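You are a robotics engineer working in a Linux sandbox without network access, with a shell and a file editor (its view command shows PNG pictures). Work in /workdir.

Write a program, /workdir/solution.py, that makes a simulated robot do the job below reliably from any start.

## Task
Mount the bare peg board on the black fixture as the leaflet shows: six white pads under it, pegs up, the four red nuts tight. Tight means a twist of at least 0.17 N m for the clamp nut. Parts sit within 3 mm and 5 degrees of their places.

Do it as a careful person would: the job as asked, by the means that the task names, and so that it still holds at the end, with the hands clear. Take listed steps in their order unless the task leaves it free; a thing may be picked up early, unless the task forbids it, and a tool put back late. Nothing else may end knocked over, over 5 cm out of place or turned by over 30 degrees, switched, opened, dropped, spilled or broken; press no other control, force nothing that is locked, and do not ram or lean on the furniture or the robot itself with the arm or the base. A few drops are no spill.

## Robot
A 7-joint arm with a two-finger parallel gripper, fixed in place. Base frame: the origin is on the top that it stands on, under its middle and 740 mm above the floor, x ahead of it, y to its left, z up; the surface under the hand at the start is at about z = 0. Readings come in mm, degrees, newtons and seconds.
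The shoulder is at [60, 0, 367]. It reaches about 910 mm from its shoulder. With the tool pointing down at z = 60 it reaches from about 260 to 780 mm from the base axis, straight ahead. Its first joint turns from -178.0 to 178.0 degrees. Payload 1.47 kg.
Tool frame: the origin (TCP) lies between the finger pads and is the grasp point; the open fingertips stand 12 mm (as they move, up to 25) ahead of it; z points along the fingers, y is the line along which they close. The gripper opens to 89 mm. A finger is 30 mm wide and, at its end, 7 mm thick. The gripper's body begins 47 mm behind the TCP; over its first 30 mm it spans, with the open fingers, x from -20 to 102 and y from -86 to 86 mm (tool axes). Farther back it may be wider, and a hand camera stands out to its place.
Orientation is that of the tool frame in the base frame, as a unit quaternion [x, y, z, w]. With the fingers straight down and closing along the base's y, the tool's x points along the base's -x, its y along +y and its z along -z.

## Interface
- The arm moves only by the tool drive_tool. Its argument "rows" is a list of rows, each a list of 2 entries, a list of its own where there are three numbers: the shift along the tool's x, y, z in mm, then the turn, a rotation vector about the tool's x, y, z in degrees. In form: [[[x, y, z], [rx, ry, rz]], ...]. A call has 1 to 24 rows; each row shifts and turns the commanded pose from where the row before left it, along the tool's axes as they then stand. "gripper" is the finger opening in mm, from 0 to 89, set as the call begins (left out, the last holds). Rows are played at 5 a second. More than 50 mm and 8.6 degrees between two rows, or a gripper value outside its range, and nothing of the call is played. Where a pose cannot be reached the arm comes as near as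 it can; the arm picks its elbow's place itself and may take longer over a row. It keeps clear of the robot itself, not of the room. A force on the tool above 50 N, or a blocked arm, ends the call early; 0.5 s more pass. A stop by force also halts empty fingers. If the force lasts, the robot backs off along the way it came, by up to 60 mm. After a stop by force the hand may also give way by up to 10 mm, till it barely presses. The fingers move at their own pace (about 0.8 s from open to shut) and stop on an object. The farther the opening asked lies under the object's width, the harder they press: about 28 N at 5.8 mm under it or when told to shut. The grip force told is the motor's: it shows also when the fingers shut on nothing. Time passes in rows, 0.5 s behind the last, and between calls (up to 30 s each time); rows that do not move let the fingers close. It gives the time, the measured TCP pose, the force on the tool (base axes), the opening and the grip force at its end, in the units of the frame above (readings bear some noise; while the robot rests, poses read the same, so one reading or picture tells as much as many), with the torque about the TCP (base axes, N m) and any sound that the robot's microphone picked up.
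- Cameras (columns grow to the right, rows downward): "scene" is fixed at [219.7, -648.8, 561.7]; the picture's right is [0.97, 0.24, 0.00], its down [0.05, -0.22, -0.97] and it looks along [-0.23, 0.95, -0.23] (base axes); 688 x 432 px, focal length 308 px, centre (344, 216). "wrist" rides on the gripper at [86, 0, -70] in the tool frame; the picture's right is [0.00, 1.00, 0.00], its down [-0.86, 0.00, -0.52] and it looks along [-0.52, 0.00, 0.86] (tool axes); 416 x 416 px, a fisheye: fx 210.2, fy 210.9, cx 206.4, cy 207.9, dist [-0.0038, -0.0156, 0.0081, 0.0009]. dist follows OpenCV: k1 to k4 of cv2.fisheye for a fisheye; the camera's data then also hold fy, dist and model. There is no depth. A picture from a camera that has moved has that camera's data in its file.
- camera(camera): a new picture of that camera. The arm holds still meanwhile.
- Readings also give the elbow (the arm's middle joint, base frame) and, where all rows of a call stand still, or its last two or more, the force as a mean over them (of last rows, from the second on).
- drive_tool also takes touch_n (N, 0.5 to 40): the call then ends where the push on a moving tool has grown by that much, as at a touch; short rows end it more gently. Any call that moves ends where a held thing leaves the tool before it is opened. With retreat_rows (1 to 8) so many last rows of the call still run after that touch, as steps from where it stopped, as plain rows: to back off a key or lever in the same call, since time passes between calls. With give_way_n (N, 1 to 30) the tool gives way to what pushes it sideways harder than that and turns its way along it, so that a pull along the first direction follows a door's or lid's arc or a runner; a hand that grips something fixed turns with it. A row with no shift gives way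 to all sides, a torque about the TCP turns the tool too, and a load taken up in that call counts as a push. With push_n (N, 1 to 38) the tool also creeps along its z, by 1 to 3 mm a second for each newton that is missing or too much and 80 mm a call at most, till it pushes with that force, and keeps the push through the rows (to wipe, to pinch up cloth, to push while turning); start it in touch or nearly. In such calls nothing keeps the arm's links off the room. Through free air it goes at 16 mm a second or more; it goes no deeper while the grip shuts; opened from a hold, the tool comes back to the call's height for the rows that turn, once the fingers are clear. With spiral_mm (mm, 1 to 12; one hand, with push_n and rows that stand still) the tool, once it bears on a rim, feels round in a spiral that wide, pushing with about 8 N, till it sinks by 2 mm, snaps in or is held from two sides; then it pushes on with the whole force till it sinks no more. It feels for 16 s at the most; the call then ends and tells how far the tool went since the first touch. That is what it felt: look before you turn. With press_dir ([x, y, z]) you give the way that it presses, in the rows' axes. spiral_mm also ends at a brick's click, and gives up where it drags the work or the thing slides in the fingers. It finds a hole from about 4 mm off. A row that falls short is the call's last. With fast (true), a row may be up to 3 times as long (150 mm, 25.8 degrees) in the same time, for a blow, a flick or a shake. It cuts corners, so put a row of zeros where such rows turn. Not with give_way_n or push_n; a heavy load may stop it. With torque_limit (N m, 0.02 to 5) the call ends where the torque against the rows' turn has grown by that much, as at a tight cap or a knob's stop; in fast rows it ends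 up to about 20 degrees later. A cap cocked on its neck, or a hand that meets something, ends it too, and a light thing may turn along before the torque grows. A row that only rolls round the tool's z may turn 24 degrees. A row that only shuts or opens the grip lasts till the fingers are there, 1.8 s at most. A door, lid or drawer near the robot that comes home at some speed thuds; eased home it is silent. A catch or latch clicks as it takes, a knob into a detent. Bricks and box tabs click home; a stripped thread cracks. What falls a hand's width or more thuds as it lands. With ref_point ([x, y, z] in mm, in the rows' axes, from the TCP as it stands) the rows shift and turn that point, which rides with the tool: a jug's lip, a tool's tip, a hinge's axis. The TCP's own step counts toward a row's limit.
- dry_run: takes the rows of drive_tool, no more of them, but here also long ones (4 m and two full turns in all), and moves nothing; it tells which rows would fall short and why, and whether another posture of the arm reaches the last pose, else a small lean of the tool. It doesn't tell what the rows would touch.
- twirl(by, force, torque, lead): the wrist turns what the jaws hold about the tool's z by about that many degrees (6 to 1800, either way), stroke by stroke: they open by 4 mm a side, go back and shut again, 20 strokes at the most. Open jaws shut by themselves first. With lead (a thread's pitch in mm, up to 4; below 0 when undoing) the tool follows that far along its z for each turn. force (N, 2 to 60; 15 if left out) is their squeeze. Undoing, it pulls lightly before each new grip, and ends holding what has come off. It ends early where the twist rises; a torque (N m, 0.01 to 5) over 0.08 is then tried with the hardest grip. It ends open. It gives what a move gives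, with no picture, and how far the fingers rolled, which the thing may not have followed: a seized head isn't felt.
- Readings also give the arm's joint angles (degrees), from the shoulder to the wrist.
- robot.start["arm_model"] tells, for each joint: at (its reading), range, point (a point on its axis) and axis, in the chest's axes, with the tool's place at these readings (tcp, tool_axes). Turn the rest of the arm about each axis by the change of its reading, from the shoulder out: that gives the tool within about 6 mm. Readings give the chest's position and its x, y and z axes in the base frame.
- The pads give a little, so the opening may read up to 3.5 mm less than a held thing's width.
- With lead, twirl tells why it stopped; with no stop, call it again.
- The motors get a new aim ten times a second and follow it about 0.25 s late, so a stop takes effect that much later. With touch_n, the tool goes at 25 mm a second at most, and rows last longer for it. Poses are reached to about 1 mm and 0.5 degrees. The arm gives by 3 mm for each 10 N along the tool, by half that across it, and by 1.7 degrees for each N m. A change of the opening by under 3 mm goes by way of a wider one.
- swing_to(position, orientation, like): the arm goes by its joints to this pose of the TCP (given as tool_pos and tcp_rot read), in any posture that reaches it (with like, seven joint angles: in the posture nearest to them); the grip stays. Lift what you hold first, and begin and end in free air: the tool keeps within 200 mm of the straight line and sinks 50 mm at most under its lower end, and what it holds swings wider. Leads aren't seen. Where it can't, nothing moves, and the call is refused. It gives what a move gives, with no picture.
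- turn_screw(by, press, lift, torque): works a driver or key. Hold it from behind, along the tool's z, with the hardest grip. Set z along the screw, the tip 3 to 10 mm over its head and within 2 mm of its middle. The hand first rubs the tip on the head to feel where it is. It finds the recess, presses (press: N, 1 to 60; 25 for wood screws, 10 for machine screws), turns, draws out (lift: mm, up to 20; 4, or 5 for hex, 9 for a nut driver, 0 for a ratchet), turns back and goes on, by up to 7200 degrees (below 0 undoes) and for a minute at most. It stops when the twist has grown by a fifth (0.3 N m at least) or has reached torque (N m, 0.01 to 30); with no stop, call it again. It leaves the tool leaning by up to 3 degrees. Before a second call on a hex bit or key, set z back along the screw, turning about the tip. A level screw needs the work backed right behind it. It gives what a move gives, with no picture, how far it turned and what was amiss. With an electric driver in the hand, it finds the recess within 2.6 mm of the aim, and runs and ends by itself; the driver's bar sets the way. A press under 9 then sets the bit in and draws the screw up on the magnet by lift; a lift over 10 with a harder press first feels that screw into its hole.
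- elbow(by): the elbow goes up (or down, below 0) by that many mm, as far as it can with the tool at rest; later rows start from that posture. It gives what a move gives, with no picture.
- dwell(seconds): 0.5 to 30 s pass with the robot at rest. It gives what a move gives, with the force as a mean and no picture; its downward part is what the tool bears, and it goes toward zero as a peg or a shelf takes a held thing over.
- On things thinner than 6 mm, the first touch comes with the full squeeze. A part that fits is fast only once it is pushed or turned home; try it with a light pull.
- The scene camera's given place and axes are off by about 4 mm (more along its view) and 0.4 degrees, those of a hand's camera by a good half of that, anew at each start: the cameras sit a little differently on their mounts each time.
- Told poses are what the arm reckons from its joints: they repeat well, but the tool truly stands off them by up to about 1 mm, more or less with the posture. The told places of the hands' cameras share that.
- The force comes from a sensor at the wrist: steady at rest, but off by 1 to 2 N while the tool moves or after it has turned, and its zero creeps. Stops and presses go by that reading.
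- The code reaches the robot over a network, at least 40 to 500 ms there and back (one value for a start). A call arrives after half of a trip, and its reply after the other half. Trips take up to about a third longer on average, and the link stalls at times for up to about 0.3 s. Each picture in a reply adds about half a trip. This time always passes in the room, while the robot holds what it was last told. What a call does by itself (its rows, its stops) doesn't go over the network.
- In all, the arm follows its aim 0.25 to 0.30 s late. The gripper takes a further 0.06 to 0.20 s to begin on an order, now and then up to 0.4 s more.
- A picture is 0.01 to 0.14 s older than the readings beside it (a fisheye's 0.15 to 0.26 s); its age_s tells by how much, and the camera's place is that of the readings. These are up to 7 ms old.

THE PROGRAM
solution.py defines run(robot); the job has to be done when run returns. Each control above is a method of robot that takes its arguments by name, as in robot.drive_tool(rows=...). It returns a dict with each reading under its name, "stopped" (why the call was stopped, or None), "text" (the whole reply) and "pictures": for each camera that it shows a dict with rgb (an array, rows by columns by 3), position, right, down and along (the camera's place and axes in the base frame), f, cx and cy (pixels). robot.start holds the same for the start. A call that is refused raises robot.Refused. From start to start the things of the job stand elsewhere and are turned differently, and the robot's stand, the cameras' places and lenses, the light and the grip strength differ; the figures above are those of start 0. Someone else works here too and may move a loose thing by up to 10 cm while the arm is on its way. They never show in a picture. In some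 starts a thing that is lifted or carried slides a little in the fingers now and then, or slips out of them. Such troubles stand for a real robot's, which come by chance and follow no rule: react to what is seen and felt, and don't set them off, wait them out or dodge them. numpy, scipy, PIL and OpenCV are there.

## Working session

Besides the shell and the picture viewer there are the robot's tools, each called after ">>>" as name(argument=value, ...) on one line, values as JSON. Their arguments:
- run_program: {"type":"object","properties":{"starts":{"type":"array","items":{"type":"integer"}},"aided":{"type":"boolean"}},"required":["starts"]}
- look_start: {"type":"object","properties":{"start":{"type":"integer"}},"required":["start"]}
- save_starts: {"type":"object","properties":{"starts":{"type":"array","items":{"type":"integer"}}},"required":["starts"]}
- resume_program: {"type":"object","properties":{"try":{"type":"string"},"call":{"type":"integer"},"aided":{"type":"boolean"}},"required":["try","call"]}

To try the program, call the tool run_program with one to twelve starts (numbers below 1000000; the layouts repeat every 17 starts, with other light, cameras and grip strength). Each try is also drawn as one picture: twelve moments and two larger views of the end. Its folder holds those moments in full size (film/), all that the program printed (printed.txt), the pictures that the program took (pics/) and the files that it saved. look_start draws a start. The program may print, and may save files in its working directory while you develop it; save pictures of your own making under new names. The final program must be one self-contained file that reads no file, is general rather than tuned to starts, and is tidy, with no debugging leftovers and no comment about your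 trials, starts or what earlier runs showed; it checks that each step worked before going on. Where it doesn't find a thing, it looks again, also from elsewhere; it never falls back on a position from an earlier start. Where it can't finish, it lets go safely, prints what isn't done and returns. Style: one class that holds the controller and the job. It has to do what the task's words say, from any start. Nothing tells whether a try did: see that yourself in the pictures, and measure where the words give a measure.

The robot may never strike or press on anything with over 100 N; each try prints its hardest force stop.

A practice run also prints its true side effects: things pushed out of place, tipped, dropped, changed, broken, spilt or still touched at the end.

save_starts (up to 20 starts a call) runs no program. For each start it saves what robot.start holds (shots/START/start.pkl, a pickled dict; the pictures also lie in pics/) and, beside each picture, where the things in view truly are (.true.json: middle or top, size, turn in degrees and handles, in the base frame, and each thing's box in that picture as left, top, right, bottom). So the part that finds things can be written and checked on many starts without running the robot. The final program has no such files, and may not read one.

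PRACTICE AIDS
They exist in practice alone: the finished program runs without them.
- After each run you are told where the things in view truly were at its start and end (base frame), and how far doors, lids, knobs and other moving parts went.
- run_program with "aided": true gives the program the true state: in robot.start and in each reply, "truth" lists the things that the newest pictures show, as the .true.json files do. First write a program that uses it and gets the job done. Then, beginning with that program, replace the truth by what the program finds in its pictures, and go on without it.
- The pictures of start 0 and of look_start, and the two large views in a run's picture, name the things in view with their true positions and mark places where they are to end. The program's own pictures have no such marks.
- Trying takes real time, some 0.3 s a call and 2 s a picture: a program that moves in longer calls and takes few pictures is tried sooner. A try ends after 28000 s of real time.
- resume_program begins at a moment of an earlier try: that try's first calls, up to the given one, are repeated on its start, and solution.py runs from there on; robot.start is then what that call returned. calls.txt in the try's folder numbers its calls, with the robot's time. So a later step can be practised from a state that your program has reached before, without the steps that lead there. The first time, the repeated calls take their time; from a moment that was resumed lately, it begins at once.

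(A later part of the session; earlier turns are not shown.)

```bash
cd /workdir; ls; ls dev runs; wc -l dev/prog.py; sed -n 1,420p dev/prog.py
```

```text
dev
pics
runs
shots
solution.py
start0
dev:
a.png
b.png
b1.py
b2.py
base.py
boss.pkl
build.sh
c1.py
c2.py
cam.py
leaf0.png
leaf1.png
leaf2.png
leaf3.png
leaf4.png
leaf5.png
leaf6.png
list.py
log.py
m_scene0.png
m_scene1.png
m_wrist0.png
m_wrist1.png
mont.py
o1.py
o2.py
o3.py
o4.py
out.txt
prog.py
prog_dbg.py
prog_v1.py
prog_v2.py
rec.npy
rp.py
t1.py
t2.py
t3.py
t4.py
t_flip.py
v1.py
v2.py
v3.py
v4.py
v5.py
v6.py
v7.py

runs:
002_start1
003_start15
004_start3
005_start3
006_start3
007_start3
008_start3
009_start3
010_start3
011_start16
013_start0
013_start13
013_start14
013_start2
013_start4
013_start5
013_start6
013_start7
013_start8
013_start9
014_start15
015_start1
015_start15
016_start2
016_start6
1295 dev/prog.py
"""Mount the peg board on its fixture: two middle pads, four corner pads, the board, four tight nuts.

Lengths are in mm and angles in degrees. A stance is (x, y, z, heading, lean, roll) of the TCP: the heading
is the side on which the hand camera stands, and a positive lean points the fingers toward that side.
"""
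from contextlib import suppress
from itertools import product
from types import SimpleNamespace as Record

import cv2
import numpy as np
from scipy.ndimage import gaussian_filter1d
from scipy.optimize import least_squares, minimize
from scipy.spatial.transform import Rotation

# The kit. Heights are above the table, places are in the plate's frame.
PLATE, BLOCK, BOARD = (236, 176, 12), (118, 88, 45), (223, 167)
PINS, PIN_TOP = [(28, 0), (-28, 0)], 23.3
STUDS, STUD_TOP = [(84, 56), (-84, -56), (-84, 56), (84, -56)], 38.7
THREAD_PITCH, NUT_TORQUE = 1.0, 0.25
FACE_ON_BLOCK, FACE_SEATED, BOARD_GRIP = 47.5, 26.0, 38.0

# The small parts: their sizes, how they are gripped, and how they go on to their posts.
PAD = Record(name="pad", radius=18, height=14, bulk=(16.6, 12), hole=15.2, grip=31.0, square=31.5, tip_height=2.0,
             seat=PLATE[2], slack=6, twist=0, headings=np.arange(30, 390, 60))
NUT = Record(name="nut", radius=12.5, height=16, bulk=(12.3, 16), hole=16.7, grip=23.4, square=26.5, tip_height=5.5,
             seat=32.5, slack=3.5, twist=40, headings=np.arange(0, 360, 10))

# The robot.
SHOULDER = np.array([60.0, 0.0, 367.0])
CAMERA = np.array([86.0, 0.0, -70.0])
SIGHT = np.array([-0.174, 0.0, 0.985])
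WIDE, HIGH = 89, 345
LEANS = np.arange(-40, 53)
STILL = [[0, 0, 0], [0, 0, 0]]
UP = np.array([0.0, 0.0, 1.0])

# The chart of unknown obstacles: its cell size, its half width and the heights of its layers.
CELL, EXTENT, LAYERS = 4, 640, np.arange(26, 300, 17)


def wrap(angle, period=360):
    return (angle + period / 2) % period - period / 2


def length(vectors):
    return np.linalg.norm(vectors, axis=-1)


def unit(vectors):
    return vectors / (length(vectors)[..., None] + 1e-9)


def near(first, second):
    """Whether two sightings are of the same part."""
    return length(first[:2] - second[:2]) < 20


def turn(vector):
    return cv2.Rodrigues(np.radians(np.array(vector, float)))[0]


def spin(angle):
    return turn(UP * angle)


def circle(count):
    angles = (np.arange(count) + 0.5) * 2 * np.pi / count
    return np.stack([np.cos(angles), np.sin(angles), 0 * angles], -1)


def grid(centre, axes, half, step):
    """Points on a rectangle spanned by the first two axes."""
    x, y = np.meshgrid(*[np.arange(-h, h + step / 2, step) for h in half])
    return centre + x[..., None] * axes[:, 0] + y[..., None] * axes[:, 1]


def outline(size, step, gap):
    """Points along a rectangle's sides, with their outward normals."""
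    points, normals = [], []
    for side in range(4):
        out, along, _ = spin(90 * side).T
        half = size[1 - side % 2] / 2 - gap
        points += [out * size[side % 2] / 2 + along * s for s in np.arange(-half, half + 1, step)]
        normals += [out] * (len(points) - len(normals))
    return np.array(points), np.array(normals)


def axes_of(stance):
    return Rotation.from_euler("ZYX", stance[..., 3:] * [1, -1, 1], degrees=True).as_matrix() * [1, -1, -1]


def stance_of(position, axes):
    return np.r_[position, Rotation.from_matrix(axes * [1, -1, -1]).as_euler("ZYX", degrees=True) * [1, -1, 1]]


def azimuth(point):
    return np.degrees(np.arctan2(point[..., 1] - SHOULDER[1], point[..., 0] - SHOULDER[0]))


def shifted(stance, shift):
    return stance + np.concatenate([shift, np.zeros_like(shift)], -1)


def backed(stance, distance):
    return shifted(stance, -distance * axes_of(stance)[..., 2])


def between(start, goal, pace):
    """Stances from start to goal that keep the wrist from winding round."""
    first, last = (np.r_[s[:3], wrap(s[3] - azimuth(s)), s[4:]] for s in (start, goal))
    count = max(1, int(np.ceil(length(last[:3] - first[:3]) / pace)))
    while True:
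        stances = np.linspace(first, last, count + 1)
        stances[:, 3] += azimuth(stances)
        if length(wrap(np.diff(stances[:, 3:], axis=0))).max() < 7:
            return stances[1:]
        count += 1


def strain(stances):
    """How far the last joint is turned at each stance; infinite where the arm does not reach it."""
    axes = axes_of(stances)
    pointing = axes[..., 2]
    flange = stances[..., :3] - 247 * pointing - SHOULDER
    offset = radial = unit(flange * [1, 1, 0])
    for _ in range(3):
        wrist = flange - 76 * offset
        span = length(wrist)
        at_wrist = np.arccos(np.clip((span ** 2 + 351 ** 2 - 298 ** 2) / (2 * 351 * span), -1, 1))
        slope = (np.arcsin(wrist[..., 2] / span) - at_wrist - np.radians(12.75))[..., None]
        forearm = np.cos(slope) * unit(wrist * [1, 1, 0]) + np.sin(slope) * UP
        offset = unit(forearm - pointing * np.sum(forearm * pointing, -1, keepdims=True))
        offset = offset * np.sign(np.sum(offset * radial, -1, keepdims=True))
    roll = np.degrees(np.arccos(np.clip(np.sum(offset * axes[..., 0], -1), -1, 1)))
    return np.where((span > 185) & (span < 638) & (roll < 160), roll, np.inf)


def righting(axis):
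    """The lean that brings a held part's axis (in the tool frame) nearest to upright, and the tilt that is left."""
    rise = axis[..., :1] * np.sin(np.radians(LEANS)) - axis[..., 2:] * np.cos(np.radians(LEANS))
    return LEANS[rise.argmax(-1)], np.degrees(np.arccos(np.clip(rise.max(-1), -1, 1)))


def fingertip(width):
    """How far the fingertips stand ahead of the TCP at this opening."""
    return np.interp(width, [0, 15, 31, 40, 50, 60, 70, 89], [24.2, 25.2, 24.7, 24.1, 22.7, 21.1, 18.6, 12])


def hand_balls(width):
    """Balls (x, y, z, radius) in the tool frame that cover the hand, with a small margin."""
    tip, half = fingertip(width), width / 2
    side = [(x, half + y, tip - z, 2.5) for x, y, z in product(range(-14, 15, 7), (1, 6), (1, 10, 20))]
    side += [(x, half + 8, tip - 32, 10) for x in (-7, 7)]
    side += [(0, half + 16, tip - 45, 16), (0, half + 28, -58, 17), (0, 50, -80, 17), (0, 24, -69, 25),
             (0, 18, -105, 40), (0, 10, -140, 42)]
    middle = [(0, 0, -69, 25), (0, 0, -180, 48), (0, 0, -220, 48), (0, 0, -270, 58), (-38, 0, -107, 29),
              (88, 0, -76, 26), (60, 0, -105, 14)]
    return np.vstack([side, np.array(side) * [1, -1, 1, 1], middle])


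def solid(centre, yaw, size, bottom, top, corner=0):
    """An upright prism over a rectangle with rounded corners."""
    return Record(centre=np.array(centre[:2], float), axes=spin(yaw)[:2, :2], corner=corner,
                  half=np.array(size[:2]) / 2 - corner, bottom=bottom, top=top)


def post(centre, radius, bottom, top):
    return solid(centre, 0, (2 * radius, 2 * radius), bottom, top, radius)


def distance(points, solids):
    """Distance from each point to the nearest solid, negative inside."""
    nearest = np.full(points.shape[:-1], np.inf)
    for body in solids:
        over = np.abs((points[..., :2] - body.centre) @ body.axes) - body.half
        side = length(np.maximum(over, 0)) + np.minimum(over.max(-1), 0) - body.corner
        rise = np.maximum(points[..., 2] - body.top, body.bottom - points[..., 2])
        gap = np.hypot(np.maximum(side, 0), np.maximum(rise, 0)) + np.minimum(np.maximum(side, rise), 0)
        nearest = np.minimum(nearest, gap)
    return nearest


def in_sight(eye, points, solids, margin):
    """Whether the lines from the points to the eye pass the solids."""
    steps = np.minimum(np.geomspace(3, 300, 18), length(eye - points)[..., None])
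    rays = points[..., None, :] + steps[..., None] * unit(eye - points)[..., None, :]
    return distance(rays, solids).min(-1) > margin


def project(view, points):
    picture, local = view.picture, (points - view.eye) @ view.axes
    radius = length(local[..., :2]) + 1e-9
    angle = np.arctan2(radius, local[..., 2])
    if picture.get("model") == "fisheye":
        angle = np.minimum(angle, 1.5)
        scale = angle * np.polyval([*picture["dist"][::-1], 1], angle ** 2) / radius
    else:
        scale = np.tan(np.minimum(angle, 1.5)) / radius
    focal = [picture["f"], picture.get("fy", picture["f"])]
    return local[..., :2] * scale[..., None] * focal + [picture["cx"], picture["cy"]]


def sample(image, pixels, mode=cv2.INTER_LINEAR):
    shape = pixels.shape[:-1]
    table = pixels.astype(np.float32).reshape(shape[0] if len(shape) > 1 else 1, -1, 2)
    return cv2.remap(np.asarray(image, np.float32), table, None, mode).reshape(shape + image.shape[2:])


def ring_mean(image, inner, outer, step):
    """Mean of an image over a ring (or a disc) round each of its points."""
    reach = step * (outer // step + 1)
    radius = length(grid(0, np.eye(3), (reach, reach), step))
    kernel = np.clip((outer - radius) / step + 0.5, 0, 1)
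    if inner:
        kernel *= np.clip((radius - inner) / step + 0.5, 0, 1)
    return cv2.filter2D(image, -1, np.float32(kernel / kernel.sum()), borderType=cv2.BORDER_CONSTANT)


def peak(image):
    return np.unravel_index(image.argmax(), image.shape)


def dark_rectangles(view, size, centre, half, step):
    """Evenly dark tops of this size with brighter surroundings, as (score, centre, yaw), best first."""
    def box_mean(image, box, shift=(0, 0)):
        kernel = tuple(int(side / step) | 1 for side in box)
        weight = cv2.blur(valid, kernel)
        mean = np.where(weight > 0.4, cv2.blur(image * valid, kernel) / np.maximum(weight, 0.4), np.nan)
        return np.roll(mean, [-round(s / step) for s in shift], (1, 0))

    long, short, top = size
    found = []
    for yaw in range(0, 180, 5):
        points = grid(np.r_[centre[:2], top], spin(yaw), (half, half), step)
        pixels = project(view, points)
        light, valid = np.log(sample(view.grey, pixels) + 8), sample(view.valid, pixels)
        inside, squares = (box_mean(light ** power, (long - 16, short - 16)) for power in (1, 2))
        sides = [box_mean(light, (20, short), (sign * (long / 2 + 22), 0)) for sign in (-1, 1)]
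        sides += [box_mean(light, (long, 20), (0, sign * (short / 2 + 22))) for sign in (-1, 1)]
        contrast = np.nan_to_num(np.array(sides) - inside, nan=0.3)
        spread = np.sqrt(np.maximum(squares - inside ** 2, 0))
        score = np.nan_to_num((contrast.min(0) + contrast.mean(0)) / 2 - 1.5 * spread, nan=-9)
        for _ in range(4):
            best = peak(score)
            found.append((score[best], points[best], yaw))
            score[length(points - points[best]) < short] = -9
    distinct = []
    for entry in sorted(found, key=lambda entry: -entry[0]):
        if all(length(entry[1] - other[1]) > short for other in distinct):
            distinct.append(entry)
    return distinct[:4]


def dark_edges(view, points, normals, reach):
    """Where a dark thing ends near these points of its outline: pixels, directions, and which are sound."""
    pixels = project(view, points)
    along = unit(project(view, points + np.cross(UP, normals)) - pixels)
    across = along[:, ::-1] * [1, -1]
    across *= np.sign(np.sum((project(view, points + normals) - pixels) * across, 1, keepdims=True))
    steps = np.arange(-reach, reach + 0.1, 0.25)
    strips = (pixels[:, None, None] + steps[:, None, None] * across[:, None, None]
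              + np.arange(-2, 3)[:, None] * along[:, None, None])
    profile = sample(view.grey, strips, cv2.INTER_CUBIC).mean(2)
    valid = sample(view.valid, strips).min(2) > 0.9
    slope = 4 * gaussian_filter1d(profile, 2.5, axis=1, order=1)
    strength = valid * slope / (np.maximum(profile, 0) + 10)
    row, last = np.arange(len(points)), len(steps) - 1
    at = np.clip(strength.argmax(1), 1, last - 1)
    for _ in range(8):
        at = np.clip(at - 1 + np.argmax([slope[row, at + k] for k in (-1, 0, 1)], 0), 1, last - 1)
    before, top, after = (slope[row, at + k] for k in (-1, 0, 1))
    offset = steps[at] + 0.25 * np.clip((before - after) / np.minimum(2 * (before - 2 * top + after), -1e-6), -1, 1)
    sound = (strength[row, at] > 0.08) & (at > 1) & (at < last - 1)
    sound &= valid[row, np.minimum(at + 6, last)] & valid[row, np.maximum(at - 6, 0)]
    return pixels + offset[:, None] * across, across, sound


def dark_hole(view, centre, axes, reach):
    """The middle of a part's bore near centre, in the plane of the first two axes, and its contrast."""
    points = grid(centre, axes, (reach + 8, reach + 8), 0.25)
    red = sample(view.rgb[..., 0], project(view, points))
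    rim = ring_mean(red, 4.8, 7, 0.25)
    contrast = np.where(length(points - centre) > reach, -1, (rim - ring_mean(red, 0, 2.8, 0.25)) / (rim + 5))
    return points[peak(contrast)], contrast.max()


def hexagon(view, centre):
    """The direction in which a pad's flats face, and how clearly it shows."""
    normals = circle(360)
    step = max(1.0, 0.8 * length(view.eye - centre) / view.picture["f"])
    points = (centre + normals[:, None, None] * (PAD.grip / 2 + np.array([-step, step]))[:, None, None]
              + np.cross(UP, normals)[:, None, None] * np.linspace(-7, 7, 9)[:, None])
    pixels = project(view, points)
    light, pale = (-np.diff(sample(image, pixels).mean(2))[:, 0] for image in (np.log(view.grey + 8), view.pale))
    sixfold = np.mean((np.abs(light) + 3 * pale) * (normals[:, 0] + 1j * normals[:, 1]) ** 6)
    return np.degrees(np.angle(sixfold)) / 6, abs(sixfold)


def shows_boss(view, centre):
    """Whether a pad shows the shaded wall of its boss round its bore, as it does with the right side up."""
    toward = circle(36)[circle(36) @ unit((view.eye - centre) * [1, 1, 0]) > 0.5]
    points = centre + toward[:, None] * np.arange(5.5, 14, 0.5)[:, None]
    light = np.log(sample(view.grey, project(view, points), cv2.INTER_CUBIC) + 8).mean(0)
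    return ((light[:-8] + light[8:]) / 2 - light[4:-4]).max() > 0.025


def colour_of(view, kind):
    """The pixels that have the colour of this kind of part."""
    if kind is NUT:
        return view.red > 0.45
    return (view.pale > 0.055) & (view.pale < 0.19) & (np.abs(view.red + 0.03) < 0.08) & (view.grey > 0.4 * view.level)


def blobs(view, mask, points, radius):
    """Those of the points (a grid of 2 mm) at which the mask shows a lone blob of this size, best first."""
    cover = sample(mask, project(view, points))
    score = ring_mean(cover, 0, radius + 5, 2) - 0.5 * ring_mean(cover, radius + 14, radius + 20, 2)
    tops = (score >= cv2.dilate(score, np.ones((11, 11)))) & (score > 0.25) & (ring_mean(cover, 0, radius, 2) > 0.45)
    return points[tops][np.argsort(-score[tops])]


def silhouette(view, middle, axis, bulk):
    """The outline of a cylinder in a view, in eighths of a pixel."""
    across = unit(np.cross(axis, view.eye - middle))
    ring = circle(16)[:, :2] @ [across, np.cross(axis, across)] * bulk[0]
    ends = np.vstack([ring + axis * bulk[1] / 2, ring - axis * bulk[1] / 2])
    return cv2.convexHull(np.int32(8 * project(view, middle + ends)))


def fit_cylinder(views, votes, guess, bulk):
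    """The middle and axis of the cylinder whose outlines gather the most votes, and the share that they gather."""
    def pose(state):
        return guess + state[:3], turn([*(6 * state[3:]), 0])[:, 2]

    def cost(state):
        masks = [cv2.fillConvexPoly(np.zeros((110, 110), np.float32), silhouette(view, *pose(state), bulk) - 8 * corner,
                                    1, shift=3) for view, corner in zip(views, corners)]
        return -np.mean([np.vdot(mask, patch) / (mask.sum() + 1) for mask, patch in zip(masks, patches)] if share
                        else [np.vdot(mask, patch) for mask, patch in zip(masks, patches)])

    corners = [np.int32(project(view, guess)) - 55 for view in views]
    patches = [cv2.getRectSubPix(np.float32(vote), (110, 110), (corner + 54.5).tolist())
               for vote, corner in zip(votes, corners)]
    share = False
    starts = [np.r_[0, 0, 0, tilt * direction[:2]] for tilt, count in ((7, 3), (15, 5)) for direction in circle(count)]
    best = min((minimize(cost, start, method="Nelder-Mead", options=dict(
        initial_simplex=start + 5 * np.vstack([np.zeros(5), np.eye(5)]), xatol=0.2, fatol=1, maxfev=300))
        for start in starts), key=lambda fit: fit.fun).x
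    share = True
    return *pose(best), -cost(best)


def board_marks():
    """Points of the clear board that catch the light: the rims of its holes, its pegs and its edge."""
    holes = grid(0, np.eye(3), (84, 56), 28).reshape(-1, 1, 3)
    octagon = np.array([spin(angle) @ [10, y, 0] for angle in range(0, 360, 45) for y in (-2.6, 0, 2.6)])
    pegs = grid(2.5 * UP, np.eye(3), (98, 70), 28).reshape(-1, 1, 3)
    edge = outline(np.array(BOARD) - 2, 2, 6)[0] - UP
    return np.vstack([(holes + octagon).reshape(-1, 3), (pegs + circle(4)).reshape(-1, 3), edge])


MARKS = board_marks()


def match_board(view, centre, axes, reach):
    """Slide the board's pattern over one plane: (score, centre, axes) of the best place."""
    pattern = np.zeros((121, 161), np.float32)
    np.add.at(pattern, tuple(np.round(MARKS[:, 1::-1] / 1.5 + [60, 80]).astype(int).T), 1 / len(MARKS))
    points = grid(centre, axes, (120 + reach, 90 + reach), 1.5)
    glints = sample(view.glints, project(view, points))
    score = cv2.matchTemplate(glints, cv2.GaussianBlur(pattern, (0, 0), 0.8), cv2.TM_CCORR)
    row, column = peak(score)
    return score.max(), points[row + 60, column + 80], axes


def fit_board(view, centre, axes):
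    """Refine the board's pose in all six ways."""
    def pose(change):
        change = change * [1, 1, 2, 1, 1, 0.6]
        return centre + change[:3], turn(change[3:]) @ axes

    def cost(change):
        middle, frame = pose(change)
        return -sample(glints, project(view, MARKS @ frame.T + middle), cv2.INTER_CUBIC).mean()

    best = np.zeros(6)
    for blur in (2.0, 0.7):
        glints = cv2.GaussianBlur(view.glints, (0, 0), blur)
        simplex = best + blur * np.vstack([np.zeros(6), np.eye(6)])
        best = minimize(cost, best, method="Nelder-Mead",
                        options=dict(initial_simplex=simplex, xatol=0.03, fatol=1e-4, maxfev=600)).x
    middle, frame = pose(best)
    return Record(centre=middle, axes=frame, score=-cost(best))


def yaw_of(axes):
    return np.degrees(np.arctan2(axes[1, 0], axes[0, 0]))


class PegBoardJob:
    """The arm's controller, what it knows of the table, and the steps of the leaflet."""

    def __init__(self, robot):
        self.robot = robot
        self.held = self.astray = None
        self.mount = np.zeros(6)
        self.tint = self.plate = self.board = self.block = self.cells = self.clutter = self.unseen = None
        self.views, self.loose, self.traces, self.misses, self.decoys = [], [], [], [], []
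        self.pads, self.nuts = [], []
        self.read(robot.start)

    def run(self):
        steps = {"finding the kit": self.survey, "the six pads": self.mount_pads, "the board": self.mount_board,
                 "the four nuts": self.mount_nuts, "the last check": self.check_result}
        try:
            for name, step in list(steps.items()):
                step()
                del steps[name]
            print("The board is mounted and its four nuts are tight.")
```

```bash
cd /workdir; sed -n 420,860p dev/prog.py
```

```text
            print("The board is mounted and its four nuts are tight.")
        except (RuntimeError, self.robot.Refused) as trouble:
            print(f"Not done: {', '.join(steps)} ({trouble}).")
        self.leave()

    # Moving

    def read(self, reply):
        """Take over a reply's readings and return why the call was stopped."""
        self.reply, self.width = reply, reply["width"]
        self.position = np.array(reply["tool_pos"], float)
        self.axes = Rotation.from_quat(reply["tcp_rot"]).as_matrix()
        self.stance = self.command = stance_of(self.position, self.axes)
        if self.held and ("held thing left" in (reply["stopped"] or "") or self.width < self.held.grip - 5):
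            self.held, self.astray = None, Record(point=self.position, axis=UP)
        return reply["stopped"]

    def rows(self, stances):
        rows, position, axes = [], self.command[:3], axes_of(self.command)
        for stance in stances:
            ahead = axes_of(stance)
            rows.append([((stance[:3] - position) @ axes).tolist(),
                         Rotation.from_matrix(axes.T @ ahead).as_rotvec(degrees=True).tolist()])
            position, axes = stance[:3], ahead
        return rows

    def follow(self, corners, pace, **options):
        """Drive through the corners at pace mm a row, pausing at each; tell whether the arm arrived.

        Each call lands a little off at random, so the commanded stance is tracked apart from the readings.
        """
        stances = []
        for start, goal in zip([self.command, *corners], corners):
            if np.abs(goal - start).max() > 0.01:
                stances += [*between(start, goal, pace), goal]
        for first in range(0, len(stances), 24):
            part = stances[first:first + 24]
            stopped = self.read(self.robot.drive_tool(rows=self.rows(part), **options))
            miss = wrap(self.stance - part[-1])
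            if stopped or length(miss[:3]) > 6 or length(miss[3:]) > 2:
                return False
            self.command = part[-1] + 0.3 * miss
        return True

    def hold(self, count, **options):
        """Play rows that stand still."""
        command = self.command
        if not self.read(self.robot.drive_tool(rows=[STILL] * count, **options)):
            self.command = command

    def go_to_height(self, height, pace, **options):
        return self.follow([np.r_[self.command[:2], height, self.command[3:]]], pace, **options)

    def grip(self, width):
        self.hold(5, gripper=width)

    def release(self, width):
        """Open the fingers and draw them back."""
        self.held = None
        self.grip(width)
        self.follow([backed(self.command, 35)], 12)

    def rehearse(self, stances):
        """Whether the arm, in its present posture, can go through these stances."""
        picks = np.linspace(len(stances) - 1, 0, min(24, len(stances))).astype(int)[::-1]
        return "would fall short" not in self.robot.dry_run(rows=self.rows(stances[picks]))

    def routes(self, goal, width):
        """Clear ways to a goal, lowest first: back out, cross (directly or over the plate), go in."""
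        for height in (55, 70, 85, 100, 125, 160, 200, 260, HIGH):
            out, over = (backed(s, max(0, height - s[2]) / -axes_of(s)[2, 2]) for s in (self.command, goal))
            hub = np.r_[self.plate.centre[:2], height, azimuth(self.plate.centre), 0, 0]
            for corners in ([out, over], [out, hub, over]):
                crossing = np.vstack([between(a, b, 10) for a, b in zip(corners, corners[1:])])
                stances = np.vstack([crossing, between(over, goal, 10)])
                gaps = self.clearance(stances, width)
                least = min(5, gaps[-1] - 0.5) if over[2] == goal[2] else 5
                if gaps[:len(crossing)].min() > least and gaps.min() > -0.5 and np.isfinite(strain(stances[3:])).all():
                    yield corners + [goal], np.vstack([between(self.command, out, 30), stances])

    def travel(self, goal, width=None, onward=None):
        """Go to a stance from which the arm can also reach onward; tell whether it arrived."""
        if self.held is None and max(abs(self.reply["joint angles"][k]) for k in (2, 4)) > 60 and abs(goal[4]) < 15:
            self.unwind()
        for _, (corners, stances) in zip(range(3), self.routes(goal, width or self.width)):
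            if self.rehearse(stances if onward is None else np.vstack([stances, onward])):
                options = {} if self.held else dict(gripper=width or self.width)
                return self.follow(corners, 28 if self.held else 42, **options)
        return False

    def swing_over(self, point):
        """Rise above everything, then bring the camera over a point with the arm in its plain posture."""
        self.go_to_height(HIGH, 42)
        heading = azimuth(point)
        axes = axes_of(np.array([0, 0, 0, heading, 10, 0]))
        position = np.r_[point[:2] - (axes @ CAMERA)[:2], HIGH]
        try:
            return not self.read(self.robot.swing_to(
                position=position.tolist(), orientation=Rotation.from_matrix(axes).as_quat().tolist(),
                like=[float(heading), 0, 0, 125, 0, 55, 0]))
        except self.robot.Refused:
            return False

    def unwind(self):
        """Bring a wound-up arm back to its plain posture."""
        hub = np.r_[self.plate.centre[:2], 200, azimuth(self.plate.centre), 0, 0]
        for corners, _ in self.routes(hub, self.width):
            self.follow(corners, 42)
            self.swing_over(self.plate.centre)
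            break

    def leave(self):
        """Put down whatever is held and take the hand out of the way."""
        if self.held and self.held.kind:
            with suppress(RuntimeError):
                self.set_aside()
        if self.held:
            self.go_to_height(fingertip(self.width), 2, touch_n=3)
            self.release(self.width + 6)
        if self.plate and self.clutter is not None and self.position[2] < 150:
            self.travel(np.r_[self.plate.centre[:2], 200, azimuth(self.plate.centre), 0, 0], WIDE)

    # What stands where

    def at(self, place, height):
        """A place of the plate in the base frame."""
        return np.r_[(self.plate.centre + spin(self.plate.yaw) @ [*place, 0])[:2], height]

    def decks(self):
        """The plate, the block and the board."""
        solids = [solid(self.plate.centre, self.plate.yaw, PLATE, 0, PLATE[2])] + ([self.block] if self.block else [])
        if self.board and not (self.held and self.held.kind is None):
            sag = 4.5 + np.abs(self.board.axes[2, :2]) @ BOARD / 2
            face = self.board.centre[2]
            solids.append(solid(self.board.centre, yaw_of(self.board.axes), BOARD, face - sag, face + sag - 2))
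        return solids

    def ground(self, points):
        """Where things would come to lie at these points."""
        level = points * [1, 1, 0]
        tops = [body.top * (distance(level + (body.top - 1) * UP, [body]) < 0) for body in self.decks()]
        return level + np.max(tops, 0)[..., None] * UP

    def fittings(self):
        """The robot's foot and the kit, without the loose parts."""
        solids = [solid((0, 45), 0, (274, 350), 58, 100), post(SHOULDER, 66, 0, 420), post((-103, 175), 45, 0, 900)]
        solids += [post(self.at(place, 0), 3, 0, PIN_TOP if place in PINS else STUD_TOP) for place in PINS + STUDS]
        solids += [post(self.at(place, 0), PAD.radius, 0, PLATE[2] + PAD.height) for place in self.pads]
        solids += [post(self.at(place, 0), NUT.radius, 0, FACE_SEATED + NUT.height) for place in self.nuts]
        return solids + self.decks()

    def solids(self, without=None):
        return self.fittings() + [part.body for part in self.loose if part is not without]

    def cell(self, points):
        """Column and row of points in the chart."""
        return np.round((points[..., :2] - self.cells[0, 0, :2]) / CELL).astype(np.int32)

    def charted(self, layer, points):
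        column, row = np.moveaxis(np.clip(self.cell(points), 0, len(self.cells) - 1), -1, 0)
        return layer[..., row, column]

    def shadows(self, eye, solids):
        """The cells of the table that solids hide from an eye."""
        mask, ring = np.zeros(self.cells.shape[:2], np.uint8), circle(12)[:, :2]
        for body in solids:
            rim = body.centre + (np.sign(ring) * body.half + ring * (body.corner + 6 + eye[2] / 60)) @ body.axes.T
            heights = np.minimum([body.bottom, body.top], 0.9 * eye[2])
            cast = np.vstack([eye[:2] + (rim - eye[:2]) * eye[2] / (eye[2] - z) for z in heights])
            cv2.fillConvexPoly(mask, cv2.convexHull(self.cell(cast)), 1)
        return mask > 0

    def chart(self):
        """Chart as clutter all that is neither bare table nor a known thing.

        Small clutter counts as low. Wide clutter may be a leaning card or a wall, so it counts as rising
        steeply away from the plate.
        """
        bare, other, hidden = np.zeros((3, *self.cells.shape[:2]), bool)
        solids = self.fittings() + self.traces
        for view in self.views:
            shadow = self.shadows(view.eye, solids)
            bare |= view.bare
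            other |= view.seen & ~shadow
            hidden |= shadow & view.seen
        regions = cv2.connectedComponents(cv2.morphologyEx(np.uint8(bare | hidden & ~other), cv2.MORPH_CLOSE,
                                                           np.ones((3, 3))))[1]
        blocked = np.uint8((regions == 0) | (regions != self.charted(regions, self.plate.centre)))
        wide = cv2.morphologyEx(blocked, cv2.MORPH_OPEN, cv2.getStructuringElement(cv2.MORPH_ELLIPSE, (19, 19)))
        outward = unit(self.cells - self.plate.centre * [1, 1, 0])
        depth = sum(8.0 * self.charted(wide, self.cells - back * outward) for back in range(4, 140, 8))
        height = np.where(wide, 10 + 2 * depth, blocked)
        self.clutter = CELL * (np.array([cv2.distanceTransform(np.uint8(height <= floor), cv2.DIST_L2, 5)
                                         for floor in np.r_[0, LAYERS[:-1]]]) - 0.5)

    def clearance(self, stances, width, without=None, load=True):
        """The least gap between the hand, with its load, and everything else at each stance."""
        balls = np.vstack([hand_balls(width)] + ([self.held.balls] if self.held and load else []))
        points = stances[:, None, :3] + balls[:, :3] @ axes_of(stances).transpose(0, 2, 1)
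        heights = points[..., 2]
        clutter = np.hypot(np.maximum(self.charted(self.clutter, points), 0),
                           np.maximum(heights - LAYERS[:, None, None], 0)).min(0)
        table = np.where(balls[:, 3] > 9, heights, np.inf)
        return (np.min([distance(points, self.solids(without)), clutter, table], 0) - balls[:, 3]).min(1)

    # Seeing

    def view_from(self, picture):
        """A picture with its camera's pose and a mask of the pixels that the hand does not cover."""
        rgb = picture["rgb"].astype(np.float32)
        view = Record(picture=picture, rgb=rgb, grey=rgb.mean(2), valid=np.zeros(rgb.shape[:2], np.float32))
        view.valid[2:-2, 2:-2] = 1
        on_hand = picture.get("model") == "fisheye"
        if on_hand:
            row, column = np.indices(view.grey.shape)
            side = np.abs(column - picture["cx"])
            fingers = (row > 225) & (side > 0.92 * self.width - 14 - 0.12 * np.maximum(row - 240, 0))
            view.valid *= (np.hypot(side, row - picture["cy"]) < 222) & (row < 325) & ~fingers
        self.aim(view, self.mount * on_hand)
        return view

    @staticmethod
    def aim(view, mount):
        """Set a view's pose from the told one and a correction of the camera's mount."""
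        axes = np.column_stack([view.picture[name] for name in ("right", "down", "along")])
        view.eye, view.axes = view.picture["position"] + axes @ mount[:3], axes @ turn(mount[3:])

    def snap(self, camera="wrist"):
        self.hold(1)
        view = self.view_from(self.robot.camera(camera=camera)["pictures"][camera])
        if self.tint is not None:
            self.develop(view)
        return view

    def develop(self, view):
        """Add colour measures that are taken against the table, so that neither light nor shadow counts."""
        def detail(image, size, scale):
            base = (cv2.medianBlur(np.uint8(np.clip(image * scale + 60, 0, 255)), size) - 59.5) / scale
            return image - base, base

        smooth = cv2.GaussianBlur(view.rgb, (0, 0), 0.7) + 4
        red, green, blue = np.moveaxis(np.log(smooth), -1, 0)
        view.pale, view.red = blue - (red + green) / 2, red - green
        if self.tint is None:
            points, normals = outline(PLATE, 4, 0)
            around = np.vstack([points + normals * gap for gap in (25, 45, 65)]) @ spin(self.plate.yaw).T
            pixels = project(view, around + self.plate.centre * [1, 1, 0])
            self.tint = [np.median(sample(image, pixels)[sample(view.valid, pixels) > 0.9])
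                         for image in (view.pale, view.red)]
        view.pale, view.red = view.pale - self.tint[0], view.red - self.tint[1]
        view.table = (np.abs(view.pale + 0.025) < 0.075) & (np.abs(view.red - 0.02) < 0.08) & (view.valid > 0)
        view.level = np.median(view.grey[view.table] if view.table.sum() > 2000 else view.grey)
        bluish = detail((smooth[..., 2] - np.exp(self.tint[0]) * smooth[..., :2].mean(2)) / view.level, 17, 600)[0]
        bright, ground = detail((smooth.mean(2) - 4) / view.level, 11, 120)
        view.glints = np.float32(view.valid * (np.clip(bluish / 0.035, -1, 1)
                                               + np.clip(bright / 0.06, -1, 1) * (ground < 0.65)))

    def spot(self, view, kind):
        """The parts of one kind that lie flat on the table and show clearly in a view."""
        half, radius = min(400, 1.7 * view.eye[2]), kind.grip / 2 - 1.5
        points = grid(np.r_[view.eye[:2], kind.height / 2], np.eye(3), (half, half), 2)
        fittings, parts = self.fittings(), []
        for middle in blobs(view, colour_of(view, kind) * view.valid, points, radius):
            centre, contrast = dark_hole(view, np.r_[middle[:2], kind.hole], np.eye(3), 9)
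            foot, span = centre * [1, 1, 0], length(view.eye - centre)
            if span > 430 or contrast < 0.25 or length(foot[:2] - middle[:2]) > 8.5 or distance(foot, fittings) < 9:
                continue
            whole = sample(view.valid, project(view, centre + circle(12) * 9)).min() > 0.9
            if not whole or not in_sight(view.eye, centre, fittings, 2) or any(near(foot, p.foot) for p in parts):
                continue
            ring = middle + circle(36) * (radius + 17)
            pixels = project(view, ring)
            shown = (sample(view.valid, pixels) > 0.9) & in_sight(view.eye, ring * [1, 1, 0], fittings, 0)
            alone = sample(view.table, pixels)[shown].sum() / max(shown.sum(), 10)
            axis, yaw, clarity = UP, 0, 1
            if kind is PAD:
                axis = UP if span > 190 or shows_boss(view, centre) else -UP
                face = centre - 3.2 * UP * (axis is UP)
                yaw, clarity = hexagon(view, face)
                clarity *= np.percentile(sample(view.grey, project(view, face + circle(24) * 12)), 20) > view.level / 2
            if alone > 0.93 and clarity > 0.0125 or alone > 0.6 and clarity > 0.022 and contrast > 0.42:
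                parts.append(Record(kind=kind, foot=foot, middle=foot + UP * kind.height / 2, axis=axis, yaw=yaw,
                                    range=span, view=view, body=post(foot, kind.radius, 0, kind.height)))
        return parts

    def note(self, view):
        """Enter what a view shows of the bare table and of the loose parts."""
        pixels = project(view, self.cells)
        steep = length(self.cells[..., :2] - view.eye[:2]) < (1.6 if view.eye[2] > HIGH else 0.9) * view.eye[2]
        view.seen = steep & (sample(view.valid, pixels) > 0.9)
        view.bare = view.seen & (cv2.morphologyEx(sample(view.table, pixels), cv2.MORPH_OPEN, np.ones((3, 3))) > 0.5)
        self.views.append(view)
        if self.block is None:
            return
        close = cv2.erode(np.uint8(view.seen), np.ones((11, 11))) & (length(self.cells - view.eye) < 300)
        self.unseen &= (close == 0) | self.shadows(view.eye, [self.block])
        for part in self.spot(view, PAD) + self.spot(view, NUT):
            if all(part.range < max(190, old.range) for old in self.loose if near(old.foot, part.foot)):
                self.enter(part)
        for part in self.loose:
            if part.view is not view and sample(view.table, project(view, part.middle + circle(8) * 7)).mean() > 0.8:
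                if length(view.eye - part.middle) < 300 and in_sight(view.eye, part.middle, self.fittings(), 2):
                    self.forget(part.foot)
                    self.doubt(part.foot)

    def enter(self, part):
        self.forget(part.foot)
        self.loose.append(part)
        self.traces.append(part.body)

    def forget(self, point):
        self.loose = [part for part in self.loose if not near(part.foot, point)]

    def doubt(self, point):
        """A part has gone astray near this point, so the table round it counts as not yet searched."""
        self.unseen |= length(self.cells - point * [1, 1, 0]) < 130

    def look(self):
        view = self.snap()
        self.note(view)
        self.chart()
        return view

    def stand_before(self, point, ranges, twist=None):
        """Bring the camera to where it sees a point well, with the hand turned near twist; tell if it got there."""
        twist = wrap(self.stance[3] - azimuth(self.stance)) / 2 if twist is None else twist
        options = np.array(list(product(ranges, range(-150, 151, 30), (10, 25, 40, -5, -20))), float)
        stances = np.zeros((len(options), 6))
        stances[:, 3], stances[:, 4] = azimuth(point) + options[:, 1], options[:, 2]
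        axes = axes_of(stances)
        eyes = point - options[:, :1] * (axes @ SIGHT)
        stances[:, :3] = eyes - axes @ CAMERA
        cost = np.abs(options - [ranges[0], twist, 10]) @ [0.5, 0.3, 1.5] + strain(stances) / 100
        cost[(self.clearance(stances, WIDE) < 10) | ~in_sight(eyes, point + 20 * UP, self.fittings(), 0)] = np.inf
        return any(self.travel(stances[k], WIDE) for k in np.argsort(cost)[:4] if np.isfinite(cost[k]))

    def fit_plate(self, views, reaches, free_mount):
        """Fit the plate's outline, and with it the camera's mount if free; None if the edges disagree."""
        def edge(state):
            frame = spin(state[8])
            return points @ frame.T + [state[6], state[7], state[9]], normals @ frame.T

        def errors(state):
            outer, gaps = edge(state)[0], []
            for view, (pixels, across, sound) in zip(views, found):
                self.aim(view, state[:6])
                gaps.append((np.sum((project(view, outer) - pixels) * across, 1) + state[10])[sound])
            return np.concatenate(gaps + [0.7 * (state - prior) / spread])

        points, normals = outline(PLATE, 6, 12)
        state = np.r_[self.mount, self.plate.centre[:2], self.plate.yaw, PLATE[2], 0]
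        prior = np.r_[self.mount * (not free_mount), state[6:]]
        spread = np.r_[np.repeat([8, 1.5], 3) if free_mount else [1e-3] * 6, 1e3, 1e3, 1e3, 1, 0.5]
        for reach in reaches:
            found = []
            for view in views:
                self.aim(view, state[:6])
                outer, outward = edge(state)
                pixels, across, sound = dark_edges(view, outer, outward, reach)
                found.append((pixels, across, sound & (np.sum((view.eye - outer) * outward, 1) < 0)))
            state = least_squares(errors, state, loss="soft_l1", f_scale=reach / 16, x_scale=np.minimum(spread, 1)).x
        gaps = errors(state)[:-len(state)]
        if len(gaps) < 40 * len(views) or np.median(np.abs(gaps)) > 0.6:
            return None
        return Record(centre=np.r_[state[6:8], PLATE[2]], yaw=state[8], mount=state[:6])

    # Finding the kit

    def survey(self):
        """Find the plate, calibrate the camera on it, and find the board and the parts that show so far."""
        high = [self.find_plate()]
        self.cells = grid(self.plate.centre * [1, 1, 0], np.eye(3), (EXTENT, EXTENT), CELL)
        self.unseen = length(self.cells - self.plate.centre) < 420
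        self.develop(high[0])
        self.chart()
        for twist in (120, -120):
            stance = np.array([0, 0, HIGH, azimuth(self.plate.centre) + twist, 10, 0])
            stance[:2] = (self.plate.centre - axes_of(stance) @ CAMERA)[:2]
            if self.travel(stance, WIDE):
                high.append(self.snap())
        self.calibrate(high)
        self.review(high)
        close = []
        for twist, place, span in ((-120, (40, -50), 225), (-60, (-70, 30), 185), (0, (70, 30), 200),
                                   (0, (-50, -55), 175), (60, (70, -50), 185), (120, (-60, 0), 225)):
            if self.stand_before(self.at(place, 0), (span, span + 35), twist):
                close.append(self.snap())
        if len(close) < 4:
            raise RuntimeError("too few views of the fixture")
        self.calibrate(close)
        self.review(high + close)
        self.find_board(high)
        self.review(high + close)

    def find_plate(self):
        """Find the plate, look at it from above and return that view."""
        views = [self.view_from(picture) for picture in self.robot.start["pictures"].values()]
        for heading in (0, 60, -60, 120, -120, None):
            found = [entry for view in views for entry in dark_rectangles(view, PLATE, (250, 0), 750, 6)]
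            for score, centre, _ in sorted(found, key=lambda entry: -entry[0])[:2]:
                if score > 0.45 and self.swing_over(centre):
                    self.grip(WIDE)
                    above = self.snap()
                    _, centre, yaw = dark_rectangles(above, PLATE, centre, 260, 4)[0]
                    self.plate = Record(centre=centre, yaw=yaw)
                    self.plate = self.fit_plate([above], (10, 4), False)
                    if self.plate:
                        return above
            if heading is not None and self.swing_over(SHOULDER + spin(heading) @ [400, 0, 0]):
                views = [self.snap("scene"), self.snap()]
        raise RuntimeError("the fixture is not to be seen")

    def calibrate(self, views):
        """Settle the plate's place and the camera's mount together."""
        plate = self.fit_plate(views, (14, 8, 4, 4), True)
        if plate is None:
            raise RuntimeError("the views of the fixture disagree")
        self.plate, self.mount = plate, plate.mount

    def review(self, views):
        """Read these views anew with what is known now."""
        self.views = []
        for view in views:
            self.aim(view, self.mount)
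            self.note(view)
        self.chart()

    def find_board(self, views):
        """Look closely at each dark block with table all round it until the board's pattern shows over one."""
        points = grid(np.r_[self.plate.centre[:2], 0.8 * BLOCK[2]], np.eye(3), (520, 520), 4)
        scores = []
        for view in views:
            pixels = project(view, points)
            dark = (view.pale > 0.12) & (view.grey < 0.75 * view.level)
            valid, dark, table = (sample(mask * view.valid, pixels) for mask in (1, dark, view.table))
            scores.append(ring_mean(dark, 0, 45, 4) * ring_mean(table, 100, 125, 4)
                          / np.maximum(ring_mean(valid, 100, 125, 4), 0.6))
        score = np.max(scores, 0) * (distance(points, self.fittings()) > 90)
        for _ in range(3):
            centre = np.r_[points[peak(score)][:2], FACE_ON_BLOCK]
            score[length(points - centre) < 100] = 0
```

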